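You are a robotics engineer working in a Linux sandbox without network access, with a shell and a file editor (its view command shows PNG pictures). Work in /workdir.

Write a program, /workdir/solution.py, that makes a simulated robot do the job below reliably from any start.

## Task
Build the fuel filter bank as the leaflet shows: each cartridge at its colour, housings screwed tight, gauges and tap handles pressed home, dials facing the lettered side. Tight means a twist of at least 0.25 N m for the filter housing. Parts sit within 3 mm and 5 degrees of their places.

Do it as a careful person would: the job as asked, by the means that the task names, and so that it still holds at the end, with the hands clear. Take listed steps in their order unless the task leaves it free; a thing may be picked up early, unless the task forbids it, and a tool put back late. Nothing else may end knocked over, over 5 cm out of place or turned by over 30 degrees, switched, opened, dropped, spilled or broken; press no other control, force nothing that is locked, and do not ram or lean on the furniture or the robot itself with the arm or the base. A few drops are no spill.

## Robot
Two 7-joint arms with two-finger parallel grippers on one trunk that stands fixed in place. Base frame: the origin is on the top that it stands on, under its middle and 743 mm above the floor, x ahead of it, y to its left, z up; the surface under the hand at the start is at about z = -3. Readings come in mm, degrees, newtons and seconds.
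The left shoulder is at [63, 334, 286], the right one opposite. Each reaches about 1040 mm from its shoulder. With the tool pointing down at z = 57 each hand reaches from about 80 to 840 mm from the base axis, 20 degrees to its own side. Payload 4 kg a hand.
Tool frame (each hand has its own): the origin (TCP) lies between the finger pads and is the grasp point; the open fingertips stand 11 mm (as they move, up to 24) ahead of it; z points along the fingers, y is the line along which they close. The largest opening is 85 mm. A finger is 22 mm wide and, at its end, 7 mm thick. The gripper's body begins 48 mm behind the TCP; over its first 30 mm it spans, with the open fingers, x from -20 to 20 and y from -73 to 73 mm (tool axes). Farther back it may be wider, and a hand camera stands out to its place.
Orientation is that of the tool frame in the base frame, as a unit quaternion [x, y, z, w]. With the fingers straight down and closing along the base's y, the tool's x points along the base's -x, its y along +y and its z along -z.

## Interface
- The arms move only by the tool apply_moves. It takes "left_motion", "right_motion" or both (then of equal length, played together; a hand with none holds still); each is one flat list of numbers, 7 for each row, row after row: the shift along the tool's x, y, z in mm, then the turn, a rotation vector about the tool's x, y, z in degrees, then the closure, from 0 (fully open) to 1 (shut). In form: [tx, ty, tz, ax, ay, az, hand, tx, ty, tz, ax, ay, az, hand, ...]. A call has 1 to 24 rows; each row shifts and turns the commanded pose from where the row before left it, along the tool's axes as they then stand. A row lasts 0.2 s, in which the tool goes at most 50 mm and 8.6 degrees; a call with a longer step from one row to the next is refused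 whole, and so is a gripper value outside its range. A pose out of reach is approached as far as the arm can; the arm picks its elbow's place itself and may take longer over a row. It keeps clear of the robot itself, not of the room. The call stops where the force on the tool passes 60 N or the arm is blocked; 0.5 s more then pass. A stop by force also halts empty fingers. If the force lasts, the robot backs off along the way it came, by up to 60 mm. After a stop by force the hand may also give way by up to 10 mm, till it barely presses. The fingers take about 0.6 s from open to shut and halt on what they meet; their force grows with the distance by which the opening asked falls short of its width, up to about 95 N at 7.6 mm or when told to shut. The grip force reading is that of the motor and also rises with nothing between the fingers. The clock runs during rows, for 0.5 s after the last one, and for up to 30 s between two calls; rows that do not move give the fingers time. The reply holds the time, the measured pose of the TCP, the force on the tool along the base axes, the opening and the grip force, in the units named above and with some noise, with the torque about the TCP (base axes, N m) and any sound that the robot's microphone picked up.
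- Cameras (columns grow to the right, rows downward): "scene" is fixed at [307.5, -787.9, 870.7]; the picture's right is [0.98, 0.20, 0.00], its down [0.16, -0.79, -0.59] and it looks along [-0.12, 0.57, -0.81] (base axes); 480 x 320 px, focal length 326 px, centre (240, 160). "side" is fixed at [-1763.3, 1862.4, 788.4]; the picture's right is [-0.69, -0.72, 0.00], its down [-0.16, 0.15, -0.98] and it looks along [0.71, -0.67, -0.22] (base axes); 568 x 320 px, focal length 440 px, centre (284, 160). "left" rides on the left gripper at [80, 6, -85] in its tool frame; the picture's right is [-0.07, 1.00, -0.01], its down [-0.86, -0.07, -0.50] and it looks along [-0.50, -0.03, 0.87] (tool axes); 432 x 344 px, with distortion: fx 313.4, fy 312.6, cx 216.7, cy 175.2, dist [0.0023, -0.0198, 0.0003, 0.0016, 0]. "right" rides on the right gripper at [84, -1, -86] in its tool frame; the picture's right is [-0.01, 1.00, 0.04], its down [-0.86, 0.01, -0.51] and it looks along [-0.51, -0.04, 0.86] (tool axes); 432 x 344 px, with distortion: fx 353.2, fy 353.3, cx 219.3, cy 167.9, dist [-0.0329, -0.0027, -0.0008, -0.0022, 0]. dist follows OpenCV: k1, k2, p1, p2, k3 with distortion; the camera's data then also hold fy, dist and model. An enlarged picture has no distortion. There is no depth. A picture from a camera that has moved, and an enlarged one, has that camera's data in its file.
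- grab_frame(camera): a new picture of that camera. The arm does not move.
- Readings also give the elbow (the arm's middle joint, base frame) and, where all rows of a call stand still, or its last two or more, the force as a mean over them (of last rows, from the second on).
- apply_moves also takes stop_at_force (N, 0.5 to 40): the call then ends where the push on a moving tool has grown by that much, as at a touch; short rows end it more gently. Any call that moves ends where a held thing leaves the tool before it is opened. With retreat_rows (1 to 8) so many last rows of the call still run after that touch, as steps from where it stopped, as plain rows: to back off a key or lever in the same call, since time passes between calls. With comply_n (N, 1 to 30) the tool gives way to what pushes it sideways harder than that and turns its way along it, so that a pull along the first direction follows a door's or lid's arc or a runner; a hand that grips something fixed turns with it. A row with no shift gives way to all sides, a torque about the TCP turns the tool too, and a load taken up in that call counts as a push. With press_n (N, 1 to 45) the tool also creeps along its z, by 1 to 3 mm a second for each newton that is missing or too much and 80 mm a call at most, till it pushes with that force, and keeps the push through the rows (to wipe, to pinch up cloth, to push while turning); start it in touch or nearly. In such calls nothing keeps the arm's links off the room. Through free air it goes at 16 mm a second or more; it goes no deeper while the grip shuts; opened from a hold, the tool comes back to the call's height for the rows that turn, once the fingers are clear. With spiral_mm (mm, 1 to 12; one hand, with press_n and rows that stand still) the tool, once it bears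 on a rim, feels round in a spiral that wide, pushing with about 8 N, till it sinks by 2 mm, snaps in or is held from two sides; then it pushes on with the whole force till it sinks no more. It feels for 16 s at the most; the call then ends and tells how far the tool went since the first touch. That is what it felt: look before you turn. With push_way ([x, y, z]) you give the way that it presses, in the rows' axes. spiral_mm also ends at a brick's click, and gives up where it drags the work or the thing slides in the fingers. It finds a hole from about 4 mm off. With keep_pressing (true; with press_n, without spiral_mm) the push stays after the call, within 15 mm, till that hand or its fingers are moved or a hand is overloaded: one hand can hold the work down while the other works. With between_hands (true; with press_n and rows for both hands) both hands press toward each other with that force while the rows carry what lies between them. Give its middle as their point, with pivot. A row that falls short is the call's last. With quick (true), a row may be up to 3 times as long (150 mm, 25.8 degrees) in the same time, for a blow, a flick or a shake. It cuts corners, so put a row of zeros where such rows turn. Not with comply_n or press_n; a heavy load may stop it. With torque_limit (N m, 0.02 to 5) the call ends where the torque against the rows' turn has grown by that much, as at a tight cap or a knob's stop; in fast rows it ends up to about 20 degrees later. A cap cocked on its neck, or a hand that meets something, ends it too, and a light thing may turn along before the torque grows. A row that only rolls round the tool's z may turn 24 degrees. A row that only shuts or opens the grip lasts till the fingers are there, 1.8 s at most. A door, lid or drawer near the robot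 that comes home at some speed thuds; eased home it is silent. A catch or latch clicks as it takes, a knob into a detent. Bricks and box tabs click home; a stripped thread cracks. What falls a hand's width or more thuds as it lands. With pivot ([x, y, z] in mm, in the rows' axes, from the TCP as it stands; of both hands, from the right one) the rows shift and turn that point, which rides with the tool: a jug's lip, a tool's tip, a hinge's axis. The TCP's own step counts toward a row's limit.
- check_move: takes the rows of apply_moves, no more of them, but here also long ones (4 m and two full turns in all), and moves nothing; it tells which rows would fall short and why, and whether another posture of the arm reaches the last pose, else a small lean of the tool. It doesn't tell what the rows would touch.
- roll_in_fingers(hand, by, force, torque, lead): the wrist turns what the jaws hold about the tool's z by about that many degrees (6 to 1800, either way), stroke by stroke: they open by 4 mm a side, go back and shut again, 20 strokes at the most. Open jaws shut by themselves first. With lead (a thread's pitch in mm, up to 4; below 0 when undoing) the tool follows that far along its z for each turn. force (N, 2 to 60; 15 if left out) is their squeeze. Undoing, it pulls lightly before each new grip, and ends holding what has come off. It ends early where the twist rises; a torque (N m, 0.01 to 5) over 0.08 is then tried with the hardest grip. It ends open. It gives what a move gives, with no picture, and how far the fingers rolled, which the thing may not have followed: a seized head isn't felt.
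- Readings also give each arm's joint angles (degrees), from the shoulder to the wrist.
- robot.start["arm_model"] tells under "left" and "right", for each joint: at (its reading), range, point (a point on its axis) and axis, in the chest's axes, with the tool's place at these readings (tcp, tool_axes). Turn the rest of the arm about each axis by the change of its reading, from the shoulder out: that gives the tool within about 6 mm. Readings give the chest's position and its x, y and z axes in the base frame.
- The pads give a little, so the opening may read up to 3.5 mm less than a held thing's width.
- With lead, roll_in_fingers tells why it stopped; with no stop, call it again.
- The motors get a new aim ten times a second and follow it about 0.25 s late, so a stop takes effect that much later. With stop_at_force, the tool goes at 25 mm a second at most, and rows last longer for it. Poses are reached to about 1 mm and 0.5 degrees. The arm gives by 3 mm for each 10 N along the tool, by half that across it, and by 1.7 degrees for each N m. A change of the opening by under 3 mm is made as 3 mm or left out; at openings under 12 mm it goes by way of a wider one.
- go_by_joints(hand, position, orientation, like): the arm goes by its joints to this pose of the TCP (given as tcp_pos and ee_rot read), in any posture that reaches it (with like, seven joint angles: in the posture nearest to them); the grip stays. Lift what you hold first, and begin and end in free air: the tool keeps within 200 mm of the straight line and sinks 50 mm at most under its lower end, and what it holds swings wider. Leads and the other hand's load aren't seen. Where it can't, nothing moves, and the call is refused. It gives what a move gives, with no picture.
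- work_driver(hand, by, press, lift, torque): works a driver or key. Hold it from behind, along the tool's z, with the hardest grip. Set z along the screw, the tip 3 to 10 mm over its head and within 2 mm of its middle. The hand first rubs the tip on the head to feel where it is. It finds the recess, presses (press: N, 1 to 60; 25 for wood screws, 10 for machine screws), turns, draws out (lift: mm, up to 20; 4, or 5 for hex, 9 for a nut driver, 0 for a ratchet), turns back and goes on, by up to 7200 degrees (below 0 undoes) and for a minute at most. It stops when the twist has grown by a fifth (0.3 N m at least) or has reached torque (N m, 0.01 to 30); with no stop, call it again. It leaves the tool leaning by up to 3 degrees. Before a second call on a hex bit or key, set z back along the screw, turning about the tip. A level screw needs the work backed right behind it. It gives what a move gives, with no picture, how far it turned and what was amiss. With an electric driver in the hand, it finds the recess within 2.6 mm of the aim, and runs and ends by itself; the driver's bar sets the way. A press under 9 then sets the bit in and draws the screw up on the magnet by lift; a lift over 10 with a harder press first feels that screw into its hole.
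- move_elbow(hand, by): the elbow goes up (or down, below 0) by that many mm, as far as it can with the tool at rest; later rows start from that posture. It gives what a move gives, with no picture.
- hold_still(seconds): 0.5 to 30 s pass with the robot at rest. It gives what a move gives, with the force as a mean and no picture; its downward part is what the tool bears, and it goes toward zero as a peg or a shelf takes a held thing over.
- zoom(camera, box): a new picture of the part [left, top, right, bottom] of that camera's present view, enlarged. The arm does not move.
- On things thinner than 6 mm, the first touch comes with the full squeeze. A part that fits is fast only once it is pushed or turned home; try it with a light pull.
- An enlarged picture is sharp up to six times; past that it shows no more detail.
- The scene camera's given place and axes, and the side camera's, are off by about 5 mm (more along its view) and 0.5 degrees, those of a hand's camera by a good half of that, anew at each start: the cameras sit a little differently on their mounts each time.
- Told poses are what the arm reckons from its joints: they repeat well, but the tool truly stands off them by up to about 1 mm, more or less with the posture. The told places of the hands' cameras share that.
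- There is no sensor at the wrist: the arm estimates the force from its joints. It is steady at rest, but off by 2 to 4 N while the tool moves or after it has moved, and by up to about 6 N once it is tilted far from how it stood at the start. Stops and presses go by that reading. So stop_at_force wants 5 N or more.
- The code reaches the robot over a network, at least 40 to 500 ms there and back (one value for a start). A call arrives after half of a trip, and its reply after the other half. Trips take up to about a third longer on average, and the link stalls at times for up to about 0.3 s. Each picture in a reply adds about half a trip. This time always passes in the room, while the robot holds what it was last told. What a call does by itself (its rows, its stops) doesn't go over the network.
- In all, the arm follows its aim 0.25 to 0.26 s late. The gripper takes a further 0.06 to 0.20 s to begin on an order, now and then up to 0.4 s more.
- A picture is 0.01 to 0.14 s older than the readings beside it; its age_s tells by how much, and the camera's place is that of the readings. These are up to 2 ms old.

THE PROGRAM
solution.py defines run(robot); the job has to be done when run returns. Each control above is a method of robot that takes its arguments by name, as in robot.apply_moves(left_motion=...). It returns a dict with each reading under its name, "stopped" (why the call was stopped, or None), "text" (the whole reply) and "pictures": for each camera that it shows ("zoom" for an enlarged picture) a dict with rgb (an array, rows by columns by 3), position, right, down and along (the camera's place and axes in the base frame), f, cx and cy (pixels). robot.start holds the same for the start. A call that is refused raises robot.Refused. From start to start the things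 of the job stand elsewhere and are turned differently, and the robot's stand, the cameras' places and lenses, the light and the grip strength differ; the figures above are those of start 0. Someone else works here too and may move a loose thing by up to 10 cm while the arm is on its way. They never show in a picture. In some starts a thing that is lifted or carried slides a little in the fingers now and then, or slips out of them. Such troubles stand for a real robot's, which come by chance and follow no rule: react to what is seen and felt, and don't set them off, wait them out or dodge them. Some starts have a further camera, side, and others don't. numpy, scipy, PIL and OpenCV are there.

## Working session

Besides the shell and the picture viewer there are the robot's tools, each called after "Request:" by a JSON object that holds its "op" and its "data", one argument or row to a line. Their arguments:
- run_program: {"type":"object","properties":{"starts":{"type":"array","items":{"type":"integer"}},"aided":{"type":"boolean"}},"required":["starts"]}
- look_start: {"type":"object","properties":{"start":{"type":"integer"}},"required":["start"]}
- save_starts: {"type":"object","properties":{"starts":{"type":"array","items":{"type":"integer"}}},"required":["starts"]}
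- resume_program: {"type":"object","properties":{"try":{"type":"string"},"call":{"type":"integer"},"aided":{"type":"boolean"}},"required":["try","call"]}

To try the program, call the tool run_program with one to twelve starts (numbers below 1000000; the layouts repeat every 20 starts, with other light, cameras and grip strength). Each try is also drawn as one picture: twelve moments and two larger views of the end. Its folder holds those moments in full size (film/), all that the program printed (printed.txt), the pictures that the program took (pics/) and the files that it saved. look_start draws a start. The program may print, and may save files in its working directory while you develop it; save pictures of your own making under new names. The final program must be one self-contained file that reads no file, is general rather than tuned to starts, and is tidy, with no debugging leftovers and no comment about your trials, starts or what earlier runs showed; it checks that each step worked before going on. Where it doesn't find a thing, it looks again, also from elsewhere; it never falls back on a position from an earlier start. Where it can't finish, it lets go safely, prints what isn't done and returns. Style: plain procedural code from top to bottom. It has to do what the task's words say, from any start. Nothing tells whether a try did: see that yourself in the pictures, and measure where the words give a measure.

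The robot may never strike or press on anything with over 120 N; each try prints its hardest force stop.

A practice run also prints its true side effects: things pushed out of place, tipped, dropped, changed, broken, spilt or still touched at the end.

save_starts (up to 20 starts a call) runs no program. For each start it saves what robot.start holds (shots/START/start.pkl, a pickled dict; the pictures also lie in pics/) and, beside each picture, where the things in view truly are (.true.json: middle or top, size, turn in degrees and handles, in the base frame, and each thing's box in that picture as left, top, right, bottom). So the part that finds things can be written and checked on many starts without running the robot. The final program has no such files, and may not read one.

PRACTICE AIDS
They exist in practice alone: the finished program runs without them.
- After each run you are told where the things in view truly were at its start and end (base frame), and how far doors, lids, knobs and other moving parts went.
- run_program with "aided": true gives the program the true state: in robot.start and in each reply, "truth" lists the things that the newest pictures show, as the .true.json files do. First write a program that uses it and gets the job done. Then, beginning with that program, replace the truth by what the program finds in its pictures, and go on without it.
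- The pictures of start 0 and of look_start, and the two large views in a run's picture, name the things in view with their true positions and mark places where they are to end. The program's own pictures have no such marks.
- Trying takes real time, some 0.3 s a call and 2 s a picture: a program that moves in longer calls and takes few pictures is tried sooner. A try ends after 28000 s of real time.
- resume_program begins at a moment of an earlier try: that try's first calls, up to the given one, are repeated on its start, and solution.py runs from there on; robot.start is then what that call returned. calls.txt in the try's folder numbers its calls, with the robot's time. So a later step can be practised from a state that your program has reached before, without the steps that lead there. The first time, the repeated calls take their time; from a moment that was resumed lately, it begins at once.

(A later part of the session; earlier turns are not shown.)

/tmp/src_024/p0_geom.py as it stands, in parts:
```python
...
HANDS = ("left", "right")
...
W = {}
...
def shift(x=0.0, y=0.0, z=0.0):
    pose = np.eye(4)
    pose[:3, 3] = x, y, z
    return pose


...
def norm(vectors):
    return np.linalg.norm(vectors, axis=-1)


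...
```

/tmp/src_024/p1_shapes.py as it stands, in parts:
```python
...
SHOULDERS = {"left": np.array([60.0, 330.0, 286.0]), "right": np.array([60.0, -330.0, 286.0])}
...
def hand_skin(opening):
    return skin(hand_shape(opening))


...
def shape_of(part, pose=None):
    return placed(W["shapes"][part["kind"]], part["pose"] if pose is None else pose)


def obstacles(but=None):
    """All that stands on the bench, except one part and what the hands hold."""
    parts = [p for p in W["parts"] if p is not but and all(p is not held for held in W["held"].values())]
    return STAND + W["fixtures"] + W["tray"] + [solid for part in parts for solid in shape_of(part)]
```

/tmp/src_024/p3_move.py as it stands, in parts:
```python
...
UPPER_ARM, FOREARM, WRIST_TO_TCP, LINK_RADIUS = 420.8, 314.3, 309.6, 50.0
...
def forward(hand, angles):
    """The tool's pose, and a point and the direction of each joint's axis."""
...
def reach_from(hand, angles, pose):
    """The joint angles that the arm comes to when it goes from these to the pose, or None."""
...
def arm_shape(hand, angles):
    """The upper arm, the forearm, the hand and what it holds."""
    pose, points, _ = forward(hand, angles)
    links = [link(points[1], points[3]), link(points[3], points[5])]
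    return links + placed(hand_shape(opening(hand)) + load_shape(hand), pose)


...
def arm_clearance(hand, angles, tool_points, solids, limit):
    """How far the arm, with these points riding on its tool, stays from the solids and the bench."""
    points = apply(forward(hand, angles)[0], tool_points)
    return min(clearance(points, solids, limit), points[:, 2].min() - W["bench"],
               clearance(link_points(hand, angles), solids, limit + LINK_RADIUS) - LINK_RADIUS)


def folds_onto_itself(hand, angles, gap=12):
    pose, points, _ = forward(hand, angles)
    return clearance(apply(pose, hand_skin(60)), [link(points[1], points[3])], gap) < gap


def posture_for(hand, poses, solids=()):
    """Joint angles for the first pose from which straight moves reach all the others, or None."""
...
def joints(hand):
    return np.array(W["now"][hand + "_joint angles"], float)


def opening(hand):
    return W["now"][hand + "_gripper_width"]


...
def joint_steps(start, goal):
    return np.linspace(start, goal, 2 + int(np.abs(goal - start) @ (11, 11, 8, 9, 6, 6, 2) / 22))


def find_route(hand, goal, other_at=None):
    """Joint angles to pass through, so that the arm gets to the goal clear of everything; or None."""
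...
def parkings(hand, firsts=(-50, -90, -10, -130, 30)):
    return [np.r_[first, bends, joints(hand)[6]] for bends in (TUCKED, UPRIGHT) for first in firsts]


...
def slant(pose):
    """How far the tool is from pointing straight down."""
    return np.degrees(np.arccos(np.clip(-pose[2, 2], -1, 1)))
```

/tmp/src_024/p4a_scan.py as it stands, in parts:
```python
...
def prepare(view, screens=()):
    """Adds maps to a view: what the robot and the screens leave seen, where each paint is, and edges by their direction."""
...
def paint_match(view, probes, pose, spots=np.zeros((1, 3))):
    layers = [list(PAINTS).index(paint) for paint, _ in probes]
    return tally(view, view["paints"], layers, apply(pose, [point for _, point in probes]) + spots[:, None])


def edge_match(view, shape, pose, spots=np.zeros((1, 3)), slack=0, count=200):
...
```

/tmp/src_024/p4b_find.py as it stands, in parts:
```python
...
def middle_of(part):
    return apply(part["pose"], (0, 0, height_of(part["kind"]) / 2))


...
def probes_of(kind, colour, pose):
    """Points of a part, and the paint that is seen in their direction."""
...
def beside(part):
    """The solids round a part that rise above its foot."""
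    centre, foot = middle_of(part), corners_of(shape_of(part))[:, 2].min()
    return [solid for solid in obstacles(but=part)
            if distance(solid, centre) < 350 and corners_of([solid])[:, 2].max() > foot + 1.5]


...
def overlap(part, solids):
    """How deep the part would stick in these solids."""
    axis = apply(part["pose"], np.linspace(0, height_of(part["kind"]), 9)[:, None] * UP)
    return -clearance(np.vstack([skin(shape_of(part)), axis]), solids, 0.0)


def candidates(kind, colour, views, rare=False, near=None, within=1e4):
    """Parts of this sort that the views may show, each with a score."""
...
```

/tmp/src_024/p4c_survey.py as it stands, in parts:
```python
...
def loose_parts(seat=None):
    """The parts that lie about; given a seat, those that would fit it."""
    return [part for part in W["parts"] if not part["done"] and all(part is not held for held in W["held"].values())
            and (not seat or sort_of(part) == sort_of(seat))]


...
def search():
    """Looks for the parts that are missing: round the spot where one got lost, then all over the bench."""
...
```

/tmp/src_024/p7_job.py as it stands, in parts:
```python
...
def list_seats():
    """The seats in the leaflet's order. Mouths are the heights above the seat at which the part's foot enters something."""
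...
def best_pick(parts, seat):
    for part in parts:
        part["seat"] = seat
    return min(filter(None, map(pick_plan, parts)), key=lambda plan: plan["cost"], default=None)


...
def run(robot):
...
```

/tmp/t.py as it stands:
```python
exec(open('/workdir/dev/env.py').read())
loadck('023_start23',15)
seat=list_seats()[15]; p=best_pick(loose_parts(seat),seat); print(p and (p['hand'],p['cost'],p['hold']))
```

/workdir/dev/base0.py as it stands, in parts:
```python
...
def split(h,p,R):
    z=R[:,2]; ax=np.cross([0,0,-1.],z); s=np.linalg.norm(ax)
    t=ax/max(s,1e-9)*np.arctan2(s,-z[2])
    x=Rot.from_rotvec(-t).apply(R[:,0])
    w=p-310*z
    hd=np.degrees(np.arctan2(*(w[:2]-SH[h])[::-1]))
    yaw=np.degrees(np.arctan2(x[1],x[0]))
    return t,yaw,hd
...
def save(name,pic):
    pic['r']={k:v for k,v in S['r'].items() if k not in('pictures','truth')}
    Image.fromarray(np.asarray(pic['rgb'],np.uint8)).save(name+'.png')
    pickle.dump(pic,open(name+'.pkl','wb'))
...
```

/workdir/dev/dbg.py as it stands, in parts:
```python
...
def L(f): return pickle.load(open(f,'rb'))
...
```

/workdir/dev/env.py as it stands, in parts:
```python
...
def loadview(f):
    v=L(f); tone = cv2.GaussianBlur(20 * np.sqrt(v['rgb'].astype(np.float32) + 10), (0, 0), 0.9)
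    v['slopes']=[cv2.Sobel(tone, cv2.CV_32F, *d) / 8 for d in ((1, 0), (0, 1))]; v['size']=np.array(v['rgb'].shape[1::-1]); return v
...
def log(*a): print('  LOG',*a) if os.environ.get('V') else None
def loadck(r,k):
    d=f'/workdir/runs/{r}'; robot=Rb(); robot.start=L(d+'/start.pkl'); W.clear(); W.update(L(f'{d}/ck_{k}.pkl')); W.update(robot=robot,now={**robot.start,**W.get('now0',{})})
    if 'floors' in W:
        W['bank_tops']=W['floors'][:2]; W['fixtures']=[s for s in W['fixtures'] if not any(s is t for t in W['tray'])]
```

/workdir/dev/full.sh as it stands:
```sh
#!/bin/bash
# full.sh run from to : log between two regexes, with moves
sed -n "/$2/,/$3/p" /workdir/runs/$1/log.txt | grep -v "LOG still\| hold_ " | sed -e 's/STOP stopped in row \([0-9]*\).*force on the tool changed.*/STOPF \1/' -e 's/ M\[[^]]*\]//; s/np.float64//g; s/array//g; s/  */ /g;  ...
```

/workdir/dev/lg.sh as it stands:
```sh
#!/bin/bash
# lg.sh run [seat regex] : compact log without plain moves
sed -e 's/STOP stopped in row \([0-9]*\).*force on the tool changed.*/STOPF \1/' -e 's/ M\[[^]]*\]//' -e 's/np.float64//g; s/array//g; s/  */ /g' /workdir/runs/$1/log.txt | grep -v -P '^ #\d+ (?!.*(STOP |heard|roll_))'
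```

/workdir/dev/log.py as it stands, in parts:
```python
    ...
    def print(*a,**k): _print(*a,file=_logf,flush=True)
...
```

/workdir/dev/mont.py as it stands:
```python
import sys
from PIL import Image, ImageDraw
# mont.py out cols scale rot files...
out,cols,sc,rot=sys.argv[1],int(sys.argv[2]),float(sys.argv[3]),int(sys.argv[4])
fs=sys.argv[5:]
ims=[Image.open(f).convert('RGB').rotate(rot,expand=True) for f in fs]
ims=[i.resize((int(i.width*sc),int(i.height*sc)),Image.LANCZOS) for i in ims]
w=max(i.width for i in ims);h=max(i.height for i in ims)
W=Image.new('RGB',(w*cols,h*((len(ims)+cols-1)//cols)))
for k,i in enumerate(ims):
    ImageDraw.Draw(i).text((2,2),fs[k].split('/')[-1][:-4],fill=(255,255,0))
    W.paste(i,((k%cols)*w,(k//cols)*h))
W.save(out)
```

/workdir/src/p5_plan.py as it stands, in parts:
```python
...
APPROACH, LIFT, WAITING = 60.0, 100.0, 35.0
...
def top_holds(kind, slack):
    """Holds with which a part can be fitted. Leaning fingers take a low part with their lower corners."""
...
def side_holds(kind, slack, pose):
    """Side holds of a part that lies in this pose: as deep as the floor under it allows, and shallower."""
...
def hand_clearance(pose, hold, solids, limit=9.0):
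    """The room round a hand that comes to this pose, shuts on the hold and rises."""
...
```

```bash
cd /workdir && cat dev/env.py && cat dev/log.py | head -90 && grep -n "zoom\|grab" runs/024_start36/calls.txt | head -50 | cut -c1-80 | tr '\n' ';'
```

```text
import glob
for f in sorted(glob.glob('/workdir/src/p*.py'))+['/workdir/dev/dbg.py']: exec(compile(open(f).read(),f,'exec'))
def note(*a): pass
note_part=note
def loadview(f):
    v=L(f); tone = cv2.GaussianBlur(20 * np.sqrt(v['rgb'].astype(np.float32) + 10), (0, 0), 0.9)
    v['slopes']=[cv2.Sobel(tone, cv2.CV_32F, *d) / 8 for d in ((1, 0), (0, 1))]; v['size']=np.array(v['rgb'].shape[1::-1]); return v
class Rb: pass
def loadrun(r):
    d=glob.glob(f'/workdir/runs/{r}')[0]; robot=Rb(); robot.start=L(d+'/start.pkl'); W.clear()
    W.update(robot=robot,now=robot.start,bench=-3.,held={h:None for h in HANDS},closure={h:0. for h in HANDS},lens_error={h:np.eye(4) for h in HANDS},shapes=SHAPES,scale=1.,parts=[],fixtures=[])
    V=[loadview(f) for f in sorted(glob.glob(d+'/views/*.pkl'))]
    W['mounts']={h:[inv(v['told'])@v['tool'] for v in V if v['hand']==h] for h in HANDS}
    return V
def log(*a): print('  LOG',*a) if os.environ.get('V') else None
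def loadck(r,k):
    d=f'/workdir/runs/{r}'; robot=Rb(); robot.start=L(d+'/start.pkl'); W.clear(); W.update(L(f'{d}/ck_{k}.pkl')); W.update(robot=robot,now={**robot.start,**W.get('now0',{})})
    if 'floors' in W:
        W['bank_tops']=W['floors'][:2]; W['fixtures']=[s for s in W['fixtures'] if not any(s is t for t in W['tray'])]
# ---- dev logging
if not globals().get('FAKE'):
    _logf=open('log.txt','w'); _print=print
    def print(*a,**k): _print(*a,file=_logf,flush=True)
_call=call; W['n']=0
def call(control,**a):
    t=time.time()
    try: r=_call(control,**a)
    except Exception as e:
        print('   REFUSED',control,e,np.round(a.get('like',0)),np.round(a.get('position',0))); raise
    W['n']+=1
    if control not in('zoom','grab_frame','check_move'):
        h=a.get('hand') or ('left' if 'left_motion' in a else 'right' if 'right_motion' in a else W.get('lasth','left')); W['lasth']=h
        ex=' | '.join(l for l in r['text'].split('\n') if not l.startswith(('t:','left_','right_','chest','left joints','right joints')))
        o={k:v for k,v in a.items() if k not in('left_motion','right_motion','hand','position','orientation','like')}
        print(f"   #{W['n']} t{r['t']} {control[:5]} {h[0]} {o or ''} p{r[h+'_tcp_pos']} F{r[h+'_ft_force']} M{r[h+'_ft_torque']} w{r[h+'_gripper_width']} g{r[h+'_grasp_force']}",('STOP '+r['stopped']) if r['stopped'] else '',ex,flush=True)
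    return r
_look=look
def look(hand,*a,**k):
    v=_look(hand,*a,**k); v['n']=W['n']
    os.makedirs('views',exist_ok=True)
    pickle.dump({**{k:x for k,x in v.items() if k!='slopes'},'tool':tool(hand),'opening':opening(hand)},open(f"views/{W['n']:04d}.pkl",'wb'))
    return v
def note(what,terms,values,shares):
    print('  FIT',what,np.round(values,2),np.round(shares,2))
    os.makedirs('fits',exist_ok=True); W['nf']=W.get('nf',0)+1
    s,v,wh,sc=terms[-1]
    Image.fromarray(draw(v,[(s,wh(values),sc)],1,f"{W['n']} {what} {shares[-1]:.2f}")).save(f"fits/{W['n']:04d}_{W['nf']%1000:03d}_{what.replace(' ','')}.png")
def note_part(what,part,v,pose,share):
    os.makedirs('fits',exist_ok=True)
    pickle.dump((part,pose),open(f"views/{v['n']:04d}.part",'wb'))
    Image.fromarray(draw(v,[(W['shapes'][part['kind']],inv(eye_of(v))@pose,screens_in(v,beside(part)))],1,f"     {what} {share:.2f}")).save(f"fits/{W['n']:04d}_{what.replace(' ','')}.png")
def checkpoint(name):
    pickle.dump({**{k:v for k,v in W.items() if k not in('robot','now')},'now0':{k:v for k,v in W['now'].items() if k!='pictures'}},open(f'ck_{name}.pkl','wb')); print('CHECKPOINT',name,'call',W['n'])
def truth(kind=''):
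    r=call('grab_frame',camera='scene')
    for t in r.get('truth',[]):
        if kind in t['name']: print('  TRUE',t['name'],t['centre'],apply(inv(W['bank']),t['centre']),t['yaw'],t['tilt'],t['foot_top_z'])
def log(*a): print('  LOG',*a)
2:2 1.3 s grab_frame;3:3 1.9 s zoom;4:4 2.4 s zoom;6:6 13.8 s grab_frame;7:7 14.3 s zoom;8:8 14.9 s zoom;12:12 34.0 s grab_frame;15:15 38.8 s grab_frame;18:18 43.0 s grab_frame;21:21 47.5 s grab_frame;24:24 52.1 s grab_frame;27:27 56.4 s grab_frame;30:30 62.9 s grab_frame;33:33 67.9 s grab_frame;36:36 72.0 s grab_frame;39:39 107.5 s grab_frame;42:42 111.7 s grab_frame;45:45 115.7 s grab_frame;49:49 123.7 s grab_frame;52:52 128.3 s grab_frame;55:55 148.2 s grab_frame;60:60 168.7 s grab_frame;61:61 169.3 s zoom;62:62 169.8 s zoom;65:65 181.7 s grab_frame;66:66 182.3 s zoom;67:67 182.8 s zoom;73:73 199.3 s grab_frame;74:74 199.9 s zoom;75:75 200.5 s zoom;78:78 213.3 s grab_frame;79:79 213.9 s zoom;80:80 214.4 s zoom;83:83 254.2 s zoom;86:86 258.0 s zoom;89:89 264.2 s zoom;93:93 275.0 s grab_frame;98:98 289.6 s grab_frame;101:101 293.7 s grab_frame;104:104 300.8 s grab_frame;108:108 308.6 s grab_frame;111:111 313.5 s grab_frame;114:114 320.3 s grab_frame;118:118 328.4 s grab_frame;122:122 339.8 s grab_frame;125:125 344.2 s grab_frame;128:128 348.4 s grab_frame;132:132 356.2 s grab_frame;135:135 401.7 s grab_frame;138:138 407.2 s grab_frame;
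```

```bash
cd /workdir && cat > /tmp/a.py <<'E'
exec(open('/workdir/dev/env.py').read())
def sv(run,ns):
    out=[]
    for n in ns:
        v=L(f'/workdir/runs/{run}/views/{n:04d}.pkl'); f=f'/tmp/m_{run[-2:]}_{n}.png'; Image.fromarray(v['rgb']).save(f); out.append(f)
    return out
import sys
fs=sv('024_start36',[12,15,18,39,42,45,83,86,89])
import re
print(open('/workdir/runs/024_start34/log.txt').read().count('LOG labels'))
t=open('/workdir/runs/024_start34/log.txt').read().split('\n')
ns=[]
for i,l in enumerate(t):
    if 'LOG labels' in l: print(l); ns.append(int(re.search(r'#(\d+)',t[i-1]).group(1))+1)
fs+=sv('024_start34',ns[:3])
os.system('python /workdir/dev/mont.py /workdir/v/a.png 4 0.9 0 '+' '.join(fs))
E
python /tmp/a.py
```

```text
4
  LOG labels [(np.float64(1.063157894736842), ('red', 'yellow', 'blue')), (np.float64(1.063157894736842), ('yellow', 'red', 'blue'))]
  LOG labels [(np.float64(1.063157894736842), ('red', 'yellow', 'blue')), (np.float64(1.1263157894736842), ('yellow', 'red', 'blue'))]
  LOG labels [(np.float64(1.2000000000000002), ('red', 'yellow', 'blue')), (np.float64(1.4631578947368422), ('yellow', 'red', 'blue'))]
  LOG labels [(np.float64(0.7894736842105263), ('red', 'yellow', 'blue')), (np.float64(1.463157894736842), ('yellow', 'red', 'blue'))]
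```

View /workdir/v/a.png

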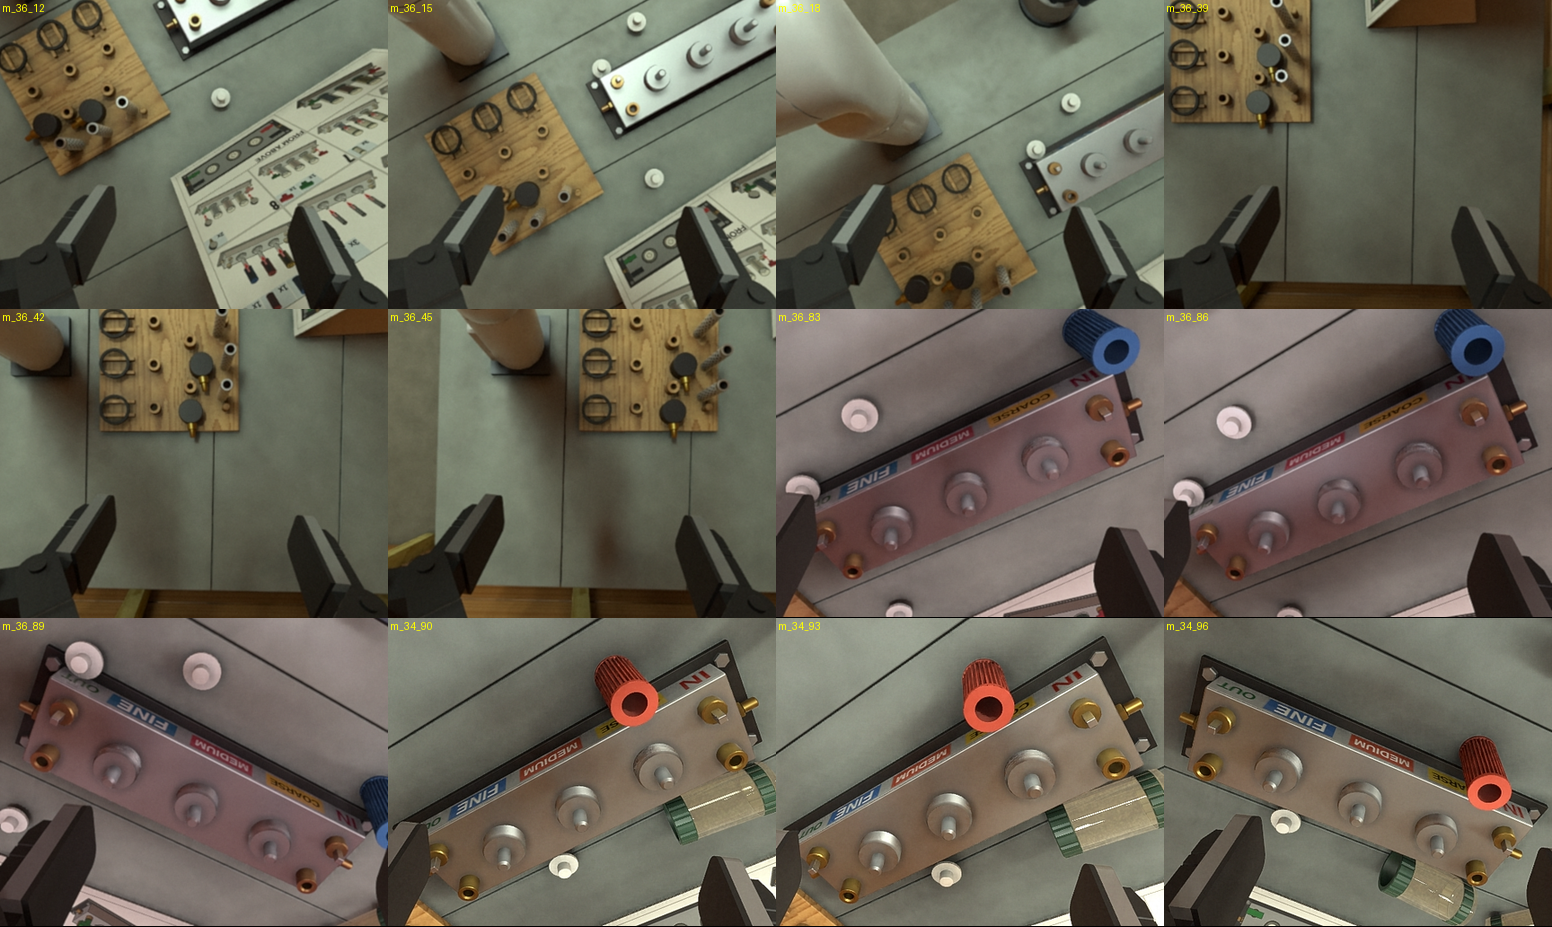

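```bash
cd /workdir && cat > /tmp/a.py <<'E'
exec(open('/workdir/dev/env.py').read())
loadck('024_start36',0)
ns=[12,15,18,39,42,45]
V=[loadview(f'/workdir/runs/024_start36/views/{n:04d}.pkl') for n in ns]
V=[prepare(v,W['leaflet']) for v in V]
print(W['grey'])
for at in [(384,-369),(378,-420),(372,-313)]:
    pose=shift(*at,0.5)
    pr=probes_of('tube',None,pose)
    print(at, overlap({'kind':'tube','pose':pose},W['fixtures']+W['tray']), overlap({'kind':'tube','pose':pose},[s for p in W['parts'] if p['kind']!='tube' for s in shape_of(p)]))
    for n,v in zip(ns,V):
        print('  ',n,np.round(paint_match(v,pr,pose),2).ravel(),np.round(edge_match(v,W['shapes']['tube'],pose,slack=1),2).ravel())
for c in candidates('tube',None,V): print(np.round(middle_of(c)),round(c['score'],2), round(overlap(c,obstacles()),1))
print([np.round(s['pose'][:3,3]) for s in W['tray'][:9]])
E
python /tmp/a.py; grep -h "LOG labels" runs/0*/log.txt | sed 's/.*(\(.[a-z]*., .[a-z]*., .[a-z]*.\)))\]/\1/' | sort | uniq -c
```

```text
{'left': array([ 0. , -0.1], dtype=float32), 'right': array([-0.04, -0.15], dtype=float32)}
(384, -369) 5.621669068244725 -0.0
   12 [1. 1.] [0.9 1. ]
   15 [1. 1.] [0.86 1.  ]
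   18 [0. 0.] [0.71 0.37]
   39 [1. 1.] [0.93 1.  ]
   42 [0.5 1. ] [0.92 1.  ]
   45 [1. 1.] [0.93 1.  ]
(378, -420) -0.0 -0.0
   12 [1. 1.] [0.87 1.  ]
   15 [1.   0.88] [0.85 0.72]
   18 [0. 0.] [0.64 0.17]
   39 [1. 1.] [0.93 1.  ]
   42 [1. 1.] [0.87 1.  ]
   45 [1. 1.] [0.9 1. ]
(372, -313) -0.0 -0.0
   12 [1. 1.] [0.81 1.  ]
   15 [1. 1.] [0.94 1.  ]
   18 [0.88 1.  ] [0.88 1.  ]
   39 [0.67 0.38] [0.93 0.66]
   42 [0.67 0.38] [0.82 0.62]
   45 [1.  0.5] [0.89 0.7 ]
[ 372. -312.   34.] 0.7 8.1
[ 334. -170.   60.] 0.45 -0.0
[ 384. -368.   34.] 0.68 4.6
[ 377. -421.   34.] 0.74 8.1
[ 270. -452.   34.] 0.13 3.9
[ 329. -167.   30.] 0.3 7.7
[ 315. -188.   25.] 0.36 0.1
[ 331. -188.   25.] 0.34 4.6
[342.  41.  30.] 0.26 0.0
[ 358. -435.   34.] 0.14 0.0
[333. -60.  30.] 0.19 6.4
[ 356. -493.   25.] 0.16 -0.0
[276.  57.  60.] 0.48 6.0
[336. -83.  30.] 0.23 3.0
[334.  60.  30.] 0.21 8.0
[ 282. -187.   25.] 0.3 4.9
[ 197. -294.   34.] 0.17 0.6
[array([ 287., -370.,   -4.]), array([ 259., -296.,    8.]), array([ 260., -370.,    8.]), array([ 260., -443.,    8.]), array([ 320., -330.,    9.]), array([ 320., -409.,    9.]), array([ 384., -296.,    9.]), array([ 384., -369.,    9.]), array([ 384., -443.,    9.])]
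     33 'yellow', 'red', 'blue'
```

```bash
cd /workdir && bash dev/lg.sh 024_start33 | grep -v "LOG still" | cut -c1-200 | awk '/^SEAT 15 /{p=1} p' | head -30; sed -n 1,60p src/p0_geom.py | grep -A6 "def apart"; python dev/mont.py v/a.png 3 1 0 $(ls runs/024_start33/fits/*confirm.png | tail -2) $(ls runs/024_start33/film/* | tail -1); ls runs/024_start33/film; cat dev/t_mc.py
```

```text
SEAT 15 ('handle', 'red') wall 2268
CHECKPOINT 15 call 762
 LOG PLAN ('handle', 'red') right 111 [255. 234. 0.] {'width': (42.8), 'open': (58.8), 'tilt': 90, 'spin': 90, 'top': 0, 'rank': 0.0}
 LOG confirm handle [255. 234. 0.] [0.99] [ 0.2 -0.2 -0.7] [ 0. -0. 0.]
 FIT in hand [-0.4 0. 0.5 0.01 -0.26 0.1 0. 0. 0. ] [0.99]
 FIT in hand [ 0.22 0.01 -0.17 0.03 -0.06 0.01 0. 0. 0. ] [0.98]
 LOG handover 0.84 [0.5 0.1 0.5]
 FIT in hand [-0.29 0.21 -0.55 0.2 -0.31 0.49 0. 0. 0. ] [0.96]
 FIT in hand [ 0.05 -0.04 -0.21 0.05 0.94 -0.39 0. 0. 0. ] [0.93]
 FIT seat [0.05 0.04 0.04] [0.88]
 LOG lowered handle [-0.1 -0.3 2.5]
 #812 t1741.0 apply l {'press_n': 32, 'push_way': [0.008479900438577657, 6.592148750837745e-05, 0.9999640428249956]} p[249.7, 128.2, 71.5] F[-3.6, 6.7, 31.4] w14.8 g65.4 heard: snap
 LOG pushed handle [ 0.1 -0.4 1.3]
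 LOG on seat handle [ 0.2 -0.3 0.9] [-0.1 0.1 -0.2] 0.96
 LOG touched handle [-0. -0.2 0.6]
 LOG felt handle [-0.1 -0.3 0.3]
SEAT 16 ('handle', 'green') wall 2383
CHECKPOINT 16 call 824
 LOG confirm handle [150. 261. 0.] [0.98] [-0.3 -0.3 -0.2] [0. 0. 2.]
 LOG confirm handle [150. 261. 0.] [0.98] [-0.1 -0.1 -0.1] [-0. 0. -0.]
 LOG confirm handle [150. 261. -0.] [0.98] [-0. -0. -0.1] [-0. 0. -0.]
 LOG confirm handle [150. 261. -0.] [0.99] [-0. -0. -0.] [-0. 0. 0.]
 LOG confirm handle [150. 261. -0.] [0.99] [-0. -0. -0.1] [-0. 0. -0.]
 LOG confirm handle [150. 261. -0.] [0.99] [-0. -0. -0.] [-0. 0. -0.]
 LOG confirm handle [150. 261. -0.] [0.98] [-0. -0. -0.] [-0. 0. 0.]
 LOG confirm handle [150. 261. -0.] [0.98] [0. 0. 0.] [-0. 0. -0.]
 LOG confirm handle [150. 261. -0.] [0.98] [-0. -0. 0.] [-0. -0. 0.]
 LOG confirm handle [150. 261. -0.] [0.99] [ 0. 0. -0.] [-0. 0. 0.]
Not done: green handle, gauge, gauge.
00_0s.png
01_52s.png
02_116s.png
03_168s.png
04_318s.png
05_437s.png
06_548s.png
07_752s.png
08_1029s.png
09_1439s.png
10_1601s.png
11_1794s.png
# random-pose plan feasibility: t_mc.py run seatindex n
exec(open('/workdir/dev/env.py').read())
rng=np.random.default_rng(int(os.environ.get('S',0)))
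r=sys.argv[1]
for k in map(int,sys.argv[2].split(',')):
    loadck(r,k); seat=list_seats()[k]; part=loose_parts(seat)[0]; kind=part['kind']; res=[]; t=time.time()
    rests=list(resting_poses(kind,int(os.environ.get('RARE',0))))
    while len(res)<int(sys.argv[3]):
        j=rng.integers(len(rests)); poses,h=rests[j]
        xy=np.array([rng.uniform(110,570),W['bank'][1,3]+rng.uniform(-520,520),0])
        part['pose']=shift(*xy[:2],floor_under(xy[None])[0]+h)@turn(z=rng.uniform(0,360))@poses[0]; part['tried']=[]
        if clearance(skin(shape_of(part)),beside(part),20)<12 or min(norm(xy[:2]-s[:2]) for s in SHOULDERS.values())<88: continue
        p=best_pick([part],seat); q=p or best_pick([part],None); res.append((bool(p),bool(q)))
        if not q: print('  NONE',kind,j,xy.round(),round(heading(part['pose'][:3,2])),'gap',round(clearance(skin(shape_of(part)),beside(part),99)),'col',round(min(norm(xy[:2]-s[:2]) for s in SHOULDERS.values())),flush=True)
    print(kind,np.mean(res,0),round(time.time()-t),flush=True)
```

View /workdir/v/a.png

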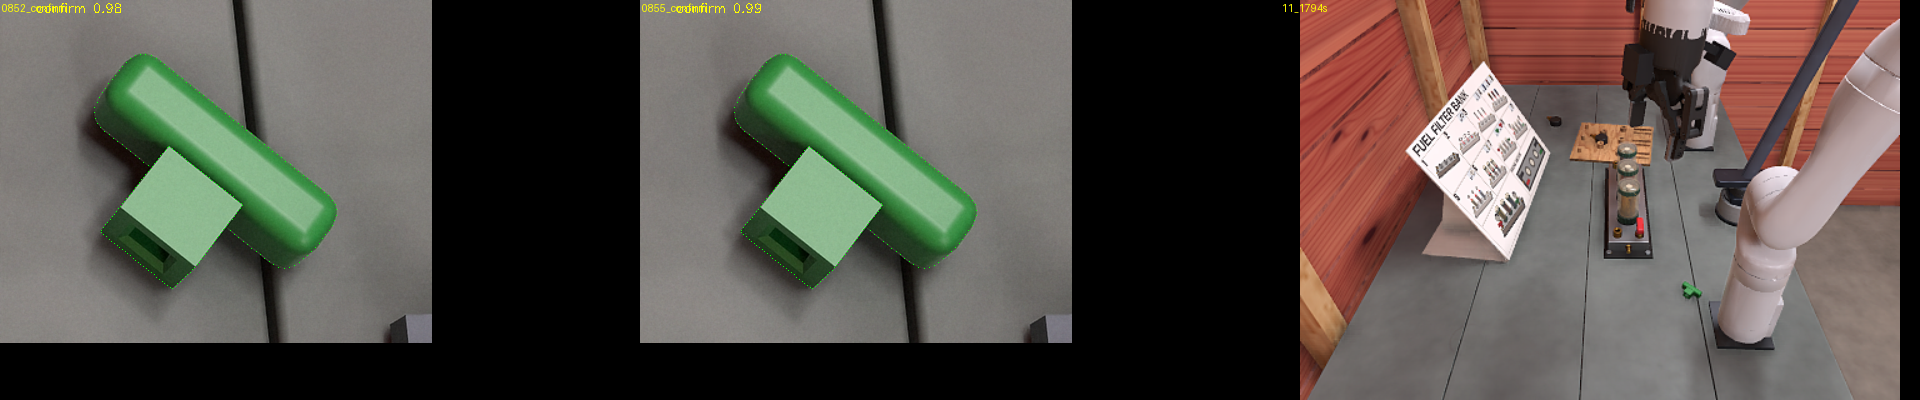

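```bash
cd /workdir && grep -A4 "def apart" src/*.py; cat > /tmp/a.py <<'E'
exec(open('/workdir/dev/env.py').read())
loadck('024_start33',16)
seat=list_seats()[16]; part=loose_parts(seat)[0]; part['seat']=None
print(np.round(part['pose'],2))
around=beside(part)
for slack in (16,7):
  for hold in top_holds('handle',slack)+side_holds('handle',slack,part['pose']):
    at=part['pose']@hold['pose']
    if slant(at)<50:
        g=hand_clearance(at,hold,around)
        print(slack,round(hold['width']),hold['spin'],hold['tilt'],hold.get('rank'),round(slant(at)),'gap',round(g,1),[posture_for(h,[at@shift(z=-APPROACH),at,shift(z=LIFT)@at]) is not None for h in HANDS],[round(norm(at[:3,3]-WRIST_TO_TCP*at[:3,2]-SHOULDERS[h])) for h in HANDS])
E
python /tmp/a.py | awk '$5==0.0 || $5==1.0' | head -60
```

```text
src/p0_geom.py:def apart(a, b):
src/p0_geom.py-    """By how many mm or degrees two poses differ, whichever is more."""
src/p0_geom.py-    return max(norm(a[:3, 3] - b[:3, 3]), norm(turn_of(inv(a) @ b)))
src/p0_geom.py-
src/p0_geom.py-
 [  0.     0.     0.     1.  ]]
16 43 90 90 0.0 0 gap -13.1 [False, False] [120, 596]
16 43 90 90 1.0 0 gap -13.1 [False, False] [121, 596]
16 43 90 105 0.0 15 gap -13.1 [False, True] [147, 667]
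16 43 90 105 1.0 15 gap -13.0 [False, True] [149, 667]
16 43 90 75 0.0 15 gap -13.4 [False, True] [141, 528]
16 43 90 75 1.0 15 gap -13.4 [False, True] [142, 528]
16 43 90 120 0.0 30 gap -9.1 [False, False] [202, 735]
16 43 90 120 1.0 30 gap -8.4 [False, False] [204, 736]
16 43 90 60 0.0 30 gap -12.6 [False, True] [193, 469]
16 43 90 60 1.0 30 gap -12.2 [False, True] [194, 468]
16 43 90 135 0.0 45 gap -1.6 [True, False] [267, 798]
16 43 90 135 1.0 45 gap -0.3 [True, False] [268, 800]
16 43 270 -90 0.0 0 gap -13.1 [False, False] [120, 596]
16 43 270 -90 1.0 0 gap -13.1 [False, False] [121, 596]
16 43 270 -105 0.0 15 gap -13.1 [False, True] [147, 667]
16 43 270 -105 1.0 15 gap -13.0 [False, True] [149, 667]
16 43 270 -75 0.0 15 gap -13.4 [False, True] [141, 528]
16 43 270 -75 1.0 15 gap -13.4 [False, True] [142, 528]
16 43 270 -120 0.0 30 gap -9.1 [False, False] [202, 735]
16 43 270 -120 1.0 30 gap -8.4 [False, False] [204, 736]
16 43 270 -60 0.0 30 gap -12.6 [False, True] [193, 469]
16 43 270 -60 1.0 30 gap -12.2 [False, True] [194, 468]
16 43 270 -135 0.0 45 gap -1.6 [True, False] [267, 798]
16 43 270 -135 1.0 45 gap -0.3 [True, False] [268, 800]
16 15 90 90 1.0 0 gap -10.0 [False, False] [123, 610]
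16 15 270 -90 1.0 0 gap -10.0 [False, False] [123, 610]
7 43 90 90 0.0 0 gap -13.1 [False, False] [120, 596]
7 43 90 90 1.0 0 gap -13.1 [False, False] [121, 596]
7 43 90 105 0.0 15 gap -13.1 [False, True] [147, 667]
7 43 90 105 1.0 15 gap -13.0 [False, True] [149, 667]
7 43 90 75 0.0 15 gap -13.4 [False, True] [141, 528]
7 43 90 75 1.0 15 gap -13.4 [False, True] [142, 528]
7 43 90 120 0.0 30 gap -9.1 [False, False] [202, 735]
7 43 90 120 1.0 30 gap -8.4 [False, False] [204, 736]
7 43 90 60 0.0 30 gap -12.6 [False, True] [193, 469]
7 43 90 60 1.0 30 gap -12.2 [False, True] [194, 468]
7 43 90 135 0.0 45 gap -1.6 [True, False] [267, 798]
7 43 90 135 1.0 45 gap -0.3 [True, False] [268, 800]
7 43 270 -90 0.0 0 gap -13.1 [False, False] [120, 596]
7 43 270 -90 1.0 0 gap -13.1 [False, False] [121, 596]
7 43 270 -105 0.0 15 gap -13.1 [False, True] [147, 667]
7 43 270 -105 1.0 15 gap -13.0 [False, True] [149, 667]
7 43 270 -75 0.0 15 gap -13.4 [False, True] [141, 528]
7 43 270 -75 1.0 15 gap -13.4 [False, True] [142, 528]
7 43 270 -120 0.0 30 gap -9.1 [False, False] [202, 735]
7 43 270 -120 1.0 30 gap -8.4 [False, False] [204, 736]
7 43 270 -60 0.0 30 gap -12.6 [False, True] [193, 469]
7 43 270 -60 1.0 30 gap -12.2 [False, True] [194, 468]
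7 43 270 -135 0.0 45 gap -1.6 [True, False] [267, 798]
7 43 270 -135 1.0 45 gap -0.3 [True, False] [268, 800]
7 15 90 90 1.0 0 gap -10.0 [False, False] [123, 610]
7 15 270 -90 1.0 0 gap -10.0 [False, False] [123, 610]
```

```bash
cd /workdir && for r in $(grep -l "touched ring" runs/02[2-4]_start*/log.txt | grep -v start35); do r=$(basename $(dirname $r)); echo $r; bash dev/lg.sh $r | grep "on seat ring\|touched ring\|felt ring\|lowered ring" | grep -B3 -A2 "touched ring" | grep -v "felt\|lowered" | cut -c5-80; done; cat runs/02[2-4]_start*/log.txt | grep -c "lowered ring"
```

```text
022_start32
 on seat ring [-0.7 -0.5 5.2] [ -3.5 -12.4 -0.4] 0.87
 touched ring [-0.1 0.4 -1. ]
 on seat ring [-0.4 0.1 -0.4] [ 1.6 0.3 -0. ] 0.94

 on seat ring [ 0.2 -0.1 -0.4] [ 3.1 -1.9 -0. ] 0.8
 on seat ring [-0.2 0.2 6.7] [ 1.3 15.6 -0.5] 0.9
 touched ring [ 0.1 -0.9 -1. ]
 on seat ring [ 0.2 -1. -0.5] [ 0.5 0.3 -0. ] 0.87
023_start23
 on seat ring [-0.6 -1. 4.9] [ -0.9 -14.6 -0.5] 0.79
 touched ring [ 0.1 -0.4 -0.5]
 on seat ring [ 0.4 -0.5 0. ] [ 1.8 -0.9 0. ] 0.87
023_start26
 on seat ring [-0.4 -0.1 8.2] [10.2 10.8 -0.1] 0.3
 on seat ring [-0.1 0.3 6. ] [12.8 8.5 0.2] 0.28
 on seat ring [-0.4 0.7 6.7] [ -7.8 -14.4 -0.5] 0.36
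 touched ring [-0.1 0.4 -4.1]
 on seat ring [ 0.3 -0. -0.9] [-2.2 0. 0.1] 0.4
 on seat ring [-0.8 -0. 2. ] [-7.5 7.7 0.2] 0.38
 on seat ring [0.4 0.5 7.2] [-10.6 -12.3 -0.1] 0.31
 touched ring [-0. -0.1 -4.2]
 on seat ring [-0.7 -0.1 6.5] [12.3 -6.3 -0.3] 0.36
 on seat ring [-0.1 0.1 -1.1] [-6.2 3. -0. ] 0.4
 on seat ring [-0.7 -0.2 -2.6] [-9.4 -1.8 -0.1] 0.33
 touched ring [ 0.2 0.2 -4. ]
 on seat ring [-0.1 -0. -1.1] [-1.9 -1.7 -0.1] 0.3

 on seat ring [-0.3 -0.2 0.8] [ 0.9 0.9 -0.1] 0.91
 on seat ring [ 0.3 -0.5 6.5] [15.2 4.4 -0.8] 0.94
 touched ring [ 0.2 -0. -0.4]
 on seat ring [ 0.9 0.1 -0.5] [ 2.4 -2.3 0. ] 0.77
023_start29
 on seat ring [ 0.4 -1.7 -0.6] [0.9 0.3 0. ] 0.92
 on seat ring [ 0.1 -0.8 6.1] [ -6. -10.2 -0. ] 0.9
 touched ring [-0.1 0.1 -0.1]
 on seat ring [-0.2 -0.7 -0.7] [ 0.8 -0.3 -0. ] 0.93
 on seat ring [ 0. -0.6 6. ] [ -6.1 -11.2 -0.1] 0.88
 touched ring [-0.5 -0.1 8. ]
 on seat ring [-0.3 -0.3 5.6] [-9.2 -1.5 0.2] 0.89
 touched ring [-1.6 -1. 0.6]
 on seat ring [-0.5 -0.8 -0.7] [ 0. -0.3 -0.1] 0.85
023_start30
 on seat ring [ 1.1 -1. 8.3] [14.3 -7.3 -0.2] 0.96
 touched ring [-0.5 -0. -0.6]
 on seat ring [1. 0. 0.6] [2.1 0.6 0. ] 0.84

 on seat ring [-0.4 0.1 0.8] [ 2.1 -2.5 -0. ] 0.31
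 on seat ring [ 0.3 -0.1 6.8] [-11. 9.4 -0.1] 0.34
 on seat ring [-0.6 0.5 6.9] [ -7.7 -13.7 -0.4] 0.31
 touched ring [-0.1 -0.4 -4.3]
 on seat ring [0.1 0.7 6.4] [ 6.5 -12.7 0.3] 0.42
 on seat ring [-0.3 0.5 -0.9] [-1.8 4.2 -0.1] 0.3
 on seat ring [-0.4 0.2 -0.9] [-3.9 2.7 -0.1] 0.24
 touched ring [ 0.9 -1.3 -3.9]
 on seat ring [ 0.3 -0.7 4. ] [-10.2 -5.5 0.3] 0.38
 on seat ring [ 0.2 -0.1 7.3] [-10.4 8.5 -0.2] 0.37
 on seat ring [-0.2 -0.4 6.5] [10.8 11.6 -0.1] 0.32
 touched ring [ 0.3 -0.1 27. ]
 on seat ring [-0. 0.2 7. ] [ 14.3 -11.1 -0.3] 0.96
 on seat ring [-0. 0.2 7. ] [ 14.3 -11.1 -0.2] 0.97
 touched ring [ 1.9 -2.2 2.4]
 on seat ring [ 0.1 -0.2 6.4] [13.7 -9.7 -0. ] 0.95
 touched ring [-0.1 -0.1 -0.7]
 on seat ring [ 0.3 -0.2 -0.8] [ 4. 1.2 -0. ] 0.8
 on seat ring [0.1 0. 8.6] [ -1.6 -11.8 0.5] 0.91
 touched ring [ 0.5 -2.4 0.1]
 on seat ring [ 0. -0.6 -0.3] [ 0.2 0.4 -0. ] 0.93
024_start23
 on seat ring [ 0.7 -1.2 0.5] [ 0.4 1.4 -0.1] 0.89
 on seat ring [-1.3 0.2 5.7] [ -3.8 -10.1 -0.4] 0.91
 touched ring [ 0.3 -0.5 -0.9]
 on seat ring [-1.3 0. 0.1] [ 1.5 0.5 -0.2] 1.0
024_start27
 on seat ring [-0.3 0.4 0.8] [ 1.3 -0.1 0. ] 0.91
 on seat ring [-0.7 -0.3 6.4] [-3.2 12.9 0.1] 1.0
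 touched ring [-0. 0.5 -0.5]
 on seat ring [-0.8 -0. -0.2] [ 0.9 -0.3 -0.2] 0.94
 on seat ring [0.1 1. 6.7] [-3.4 12.9 -0.1] 0.98
 touched ring [ 0.3 -0.8 -0.3]
 on seat ring [ 0.5 1.3 -0.1] [0. 0.3 0.1] 0.88
024_start29
 on seat ring [ 0.5 -0.5 -0.1] [ 3.1 1.6 -0.1] 0.88
 on seat ring [-0.4 -0.6 5.3] [ -3.1 -12.7 -0.4] 0.89
 touched ring [-0.1 -1.3 9.2]
 on seat ring [-0.1 -0.8 -0.3] [ 1.4 -0. -0.1] 0.94
024_start33
 on seat ring [ 0.6 -0.4 -0.3] [ 0.2 -0. -0. ] 0.95
 on seat ring [-0.2 -0.3 7.2] [-9.5 9.8 0.2] 0.93
 touched ring [-0.4 0.6 9.2]
 on seat ring [ 0.8 -0.1 9.3] [-14.1 2.4 -0.5] 0.93
 touched ring [-0.6 -0.1 -0.3]
 on seat ring [ 0.9 -0.2 0.1] [ 0. -0.8 -0.2] 0.92
 on seat ring [ 0.1 -0.5 8.1] [-2.8 16. -0.8] 0.81
 touched ring [-0.2 0.2 -0.3]
 on seat ring [ 0.2 -0.3 0.4] [ 2.3 -0.6 0.1] 0.91
56
```

```bash
cd /workdir && cat dev/e7.py dev/mk.sh dev/sub.py
```

```text
_fill=fill; _run=run
def fill(seat):
    W['k']=W.get('k',-1)+1; print('SEAT',W['k'],sort_of(seat),'wall',round(time.time()-T0)); checkpoint(str(W['k'])); return _fill(seat)
def run(robot):
    global T0; T0=time.time()
    if os.path.exists('/workdir/dev/resume.txt') and robot.start['t']>1:
        d,k=open('/workdir/dev/resume.txt').read().split()
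        W.update(L(f'/workdir/runs/{d}/ck_{k}.pkl')); st=L(f'/workdir/runs/{d}/start.pkl'); pickle.dump(st,open('start.pkl','wb'))
        W.update(robot=robot,now={**st,**robot.start},k=int(k)-1); robot.start=st
        seats=list_seats()[int(k):]
        while seats and fill(seats[0]): seats.pop(0)
        stand_clear(); print('LEFT',len(seats))
    else:
        pickle.dump({k:v for k,v in robot.start.items()},open('start.pkl','wb')); _run(robot)
    _print(''.join(l for l in open('log.txt') if l.startswith(('Setback','Not','The','No ','Look','LEFT'))), 'wall',round(time.time()-T0),'MB',__import__('resource').getrusage(0).ru_maxrss//1024)
#!/bin/bash
# mk.sh exp.py [fake]: builds solution.py from src + dev add-ons + experiment
cd /workdir
if [ "$2" = fake ]; then mkdir -p /tmp/f; (echo FAKE=1; cat src/p*.py dev/dbg.py dev/log.py dev/fake.py dev/seed0.py $1; echo 'run(Fake(0))') > /tmp/f/t.py; cd /tmp/f; python3 t.py
else cat src/p*.py dev/dbg.py dev/log.py dev/seed0.py $1 > solution.py; fi
def sub(f,*pairs):
    s=open(f).read()
    for a,b in zip(pairs[::2],pairs[1::2]):
        assert s.count(a)==1,(s.count(a),a)
        s=s.replace(a,b)
    open(f,'w').write(s)
```

```bash
cd /workdir && for s in 23 27 29 31 34 37; do echo == $s; bash dev/lg.sh 024_start$s | grep -v "LOG still" | cut -c1-170 | grep -B5 -A2 "^Setback"; done | head -120
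```

```text
== 23
== 27
== 29
== 31
 FIT in hand [-0.31 0.44 0.83 0.82 -0.46 -0.05 0. 0. 0. ] [0.98]
 FIT in hand [ 0. 0.03 0.06 0.14 -0.1 0.02 0. 0. 0. ] [0.99]
 FIT seat [-0.05 -0.19 0.04] [0.82]
 LOG lowered ring [ 0. -0.1 30. ]
 LOG on seat ring [ 0.5 -0.1 2.7] [ 4.7 4.8 -0.2] 0.79
Setback with a ring: no hand reaches the top of the ring.
 LOG on seat ring [ 0.3 -0.2 0.2] [-0. -0. 0.1] 0.94
SEAT 3 ('tube', None) wall 913
--
 LOG touched handle [-0.3 -0.3 -0.1]
 LOG felt handle [-0.3 -0.5 -0.4]
SEAT 16 ('handle', 'green') wall 2372
CHECKPOINT 16 call 844
 LOG PLAN ('handle', 'green') left 132 [ 105. -101. 1.] {'width': (44.8), 'open': (60.8), 'tilt': -105, 'spin': 270, 'top': 0, 'rank': 0.0}
Setback with a handle: the left arm has no clear way.
 LOG PLAN ('handle', 'green') left 147 [ 105. -101. 1.] {'width': (44.8), 'open': (60.8), 'tilt': -105, 'spin': 270, 'top': 0, 'rank': 0.0}
Setback with a handle: the left arm has no clear way.
 LOG PLAN ('handle', 'green') left 149 [ 105. -101. 1.] {'width': (44.8), 'open': (60.8), 'tilt': 105, 'spin': 90, 'top': 0, 'rank': 0.0}
 LOG confirm handle [ 105. -101. 1.] [0.97] [ 0.1 0.9 -0.2] [-0. -0. 0.]
--
 LOG felt handle [0.2 0.1 0.5]
SEAT 17 ('gauge', None) wall 2517
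CHECKPOINT 17 call 903
 LOG PLAN ('gauge', None) right 118 [ 519. -699. 3.] {'width': (41.1), 'open': (57.1), 'tilt': -90, 'spin': 270, 'top': 0, 'rank': 0.0}
 LOG confirm gauge [ 519. -699. 3.] [0.94] [ 0.2 -0.3 0.5] [ 0. -0. 1.]
Setback with a gauge: the right hand missed the gauge.
 LOG PLAN ('gauge', None) right 120 [ 490. -654. 3.] {'width': (41.1), 'open': (57.1), 'tilt': -90, 'spin': 270, 'top': 0, 'rank': 0.0}
 LOG confirm gauge [ 490. -654. 3.] [0.94] [-0.3 -0.3 0.4] [ 0. -0. -1.]
Setback with a gauge: a part is no longer where it was.
 LOG candidate ('gauge', None) [ 596. -720. 3.] 0.66
 LOG confirm gauge [ 596. -720. 3.] [0.82, 0.81, 0.56, 0.76, 0.57, 0.76, 0.75, 0.76] [-0.3 -0.1 0.4] [-0. -0. 0.]
== 34
SEAT 6 ('cartridge', 'yellow') wall 1677
CHECKPOINT 6 call 410
 LOG PLAN ('cartridge', 'yellow') right 10 [196. 161. 29.] {'width': (36.5), 'open': (52.5), 'tilt': 0, 'spin': 165, 'top': 1}
 LOG confirm cartridge [196. 161. 29.] [0.96] [-0.2 -0.3 0.9] [0. 0. 0.]
 #423 t1035.5 apply r p[195.8, 160.3, 135.0] F[-0.7, 1.6, 0.5] w33.6 g0.1 STOP stopped in row 5 (right hand): the held thing left the tool; the commanded pose is now the 
Setback with a cartridge: the right arm was stopped (stopped in row 5 (right hand): the held thing left the tool; the commanded pose is now the measured one).
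 LOG candidate ('cartridge', 'yellow') [195. 158. 29.] 0.93
 LOG PLAN ('cartridge', 'yellow') right 9 [195. 158. 29.] {'width': (36.5), 'open': (52.5), 'tilt': 0, 'spin': 150, 'top': 1}
--
CHECKPOINT 16 call 946
 LOG PLAN ('handle', 'green') right 159 [111. 227. 1.] {'width': (47.3), 'open': (54.3), 'tilt': -135, 'spin': 270, 'top': 0, 'rank': 0.0}
 LOG confirm handle [111. 227. 1.] [0.66, 0.65, 0.65, 0.6, 0.42, 0.51, 0.52, 0.6, 0.55, 0.54, 0.54, 0.56] [ 0.4 0.3 -0.8] [0. 0. 1.]
 FIT in hand [-1.02 -0.04 1.02 -0.1 3.93 0.02 0. 0. 0. ] [0.89]
 #964 t2424.4 go_by r p[162.6, 209.7, 138.6] F[3.6, -1.9, -2.2] w39.7 g0.1 STOP stopped (right hand): the held thing left the tool; the commanded pose is now the measured
Setback with a handle: the right arm was stopped (stopped (right hand): the held thing left the tool; the commanded pose is now the measured one).
 LOG candidate ('handle', 'green') [145. 219. 1.] 0.79
 LOG PLAN ('handle', 'green') right 116 [145. 219. 1.] {'width': (47.3), 'open': (63.3), 'tilt': 90, 'spin': 90, 'top': 0, 'rank': 0.0}
== 37
```

```bash
cd /workdir && bash dev/full.sh 024_start31 "CHECKPOINT 16" "LOG confirm handle" 260 | head -30
```

```text
CHECKPOINT 16 call 844
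 LOG PLAN ('handle' 'green') left 132 [ 105. -101. 1.] {'width': (44.8) 'open': (60.8) 'tilt': -105 'spin': 270 'top': 0 'rank': 0.0}
 #845 go_by r p[253.9 -362.3 400.2] F[0.0 -1.1 -0.4] w56.8 g0.1 
Setback with a handle: the left arm has no clear way.
 LOG PLAN ('handle' 'green') left 147 [ 105. -101. 1.] {'width': (44.8) 'open': (60.8) 'tilt': -105 'spin': 270 'top': 0 'rank': 0.0}
Setback with a handle: the left arm has no clear way.
 LOG PLAN ('handle' 'green') left 149 [ 105. -101. 1.] {'width': (44.8) 'open': (60.8) 'tilt': 105 'spin': 90 'top': 0 'rank': 0.0}
 #846 go_by l p[95.6 -111.2 77.0] F[0.1 1.5 -0.1] w0.0 g69.3 
 #847 apply l p[95.6 -111.2 77.0] F[0.0 1.6 -0.1] w60.7 g0.1 
 LOG confirm handle [ 105. -101. 1.] [0.97] [ 0.1 0.9 -0.2] [-0. -0. 0.]
```

```bash
cd /workdir && cat > /tmp/a.py <<'E'
exec(open('/workdir/dev/env.py').read())
loadck('024_start31',16)
seat=list_seats()[16]; part=loose_parts(seat)[0]
p=best_pick([part],seat); h=p['hand']; print(h,np.round(p['angles']),np.round(joints(h)))
W['now']['right_joint angles']=parkings('right')[2]
points=hand_skin(round(opening(h)))
sol=obstacles()+arm_shape('right',joints('right'))
print([round(arm_clearance(h,a,points,sol,32)) for a in joint_steps(joints(h),p['angles'])])
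print([int(folds_onto_itself(h,a)) for a in joint_steps(joints(h),p['angles'])])
pose=forward(h,p['angles'])[0]
for away in (pose @ shift(z=-90), shift(z=130) @ pose):
    a=reach_from(h,p['angles'],away); print(a if a is None else (np.round(a),arm_clearance(h,a,points,sol,32)))
print(find_route(h,p['angles']))
E
python /tmp/a.py
```

```text
left [92. 42.  0. 93. 11. 57. 32.] [70. 42. -2. 75.  2. 64. 16.]
[26, 29, 27, 27, 29, 32, 32, 32, 31, 28, 23, 19, 16, 15, 15, 16, 17, 17, 17, 18, 20, 24, 26, 28, 31, 32, 28]
[0, 0, 0, 0, 0, 0, 0, 0, 0, 0, 0, 0, 0, 0, 0, 0, 0, 0, 0, 0, 0, 0, 0, 0, 0, 0, 0]
(array([93., 37., -1., 84., 10., 72., 33.]), np.float64(25.171934841118045))
(array([91., 32., -1., 85., 10., 76., 36.]), 32)
None
```

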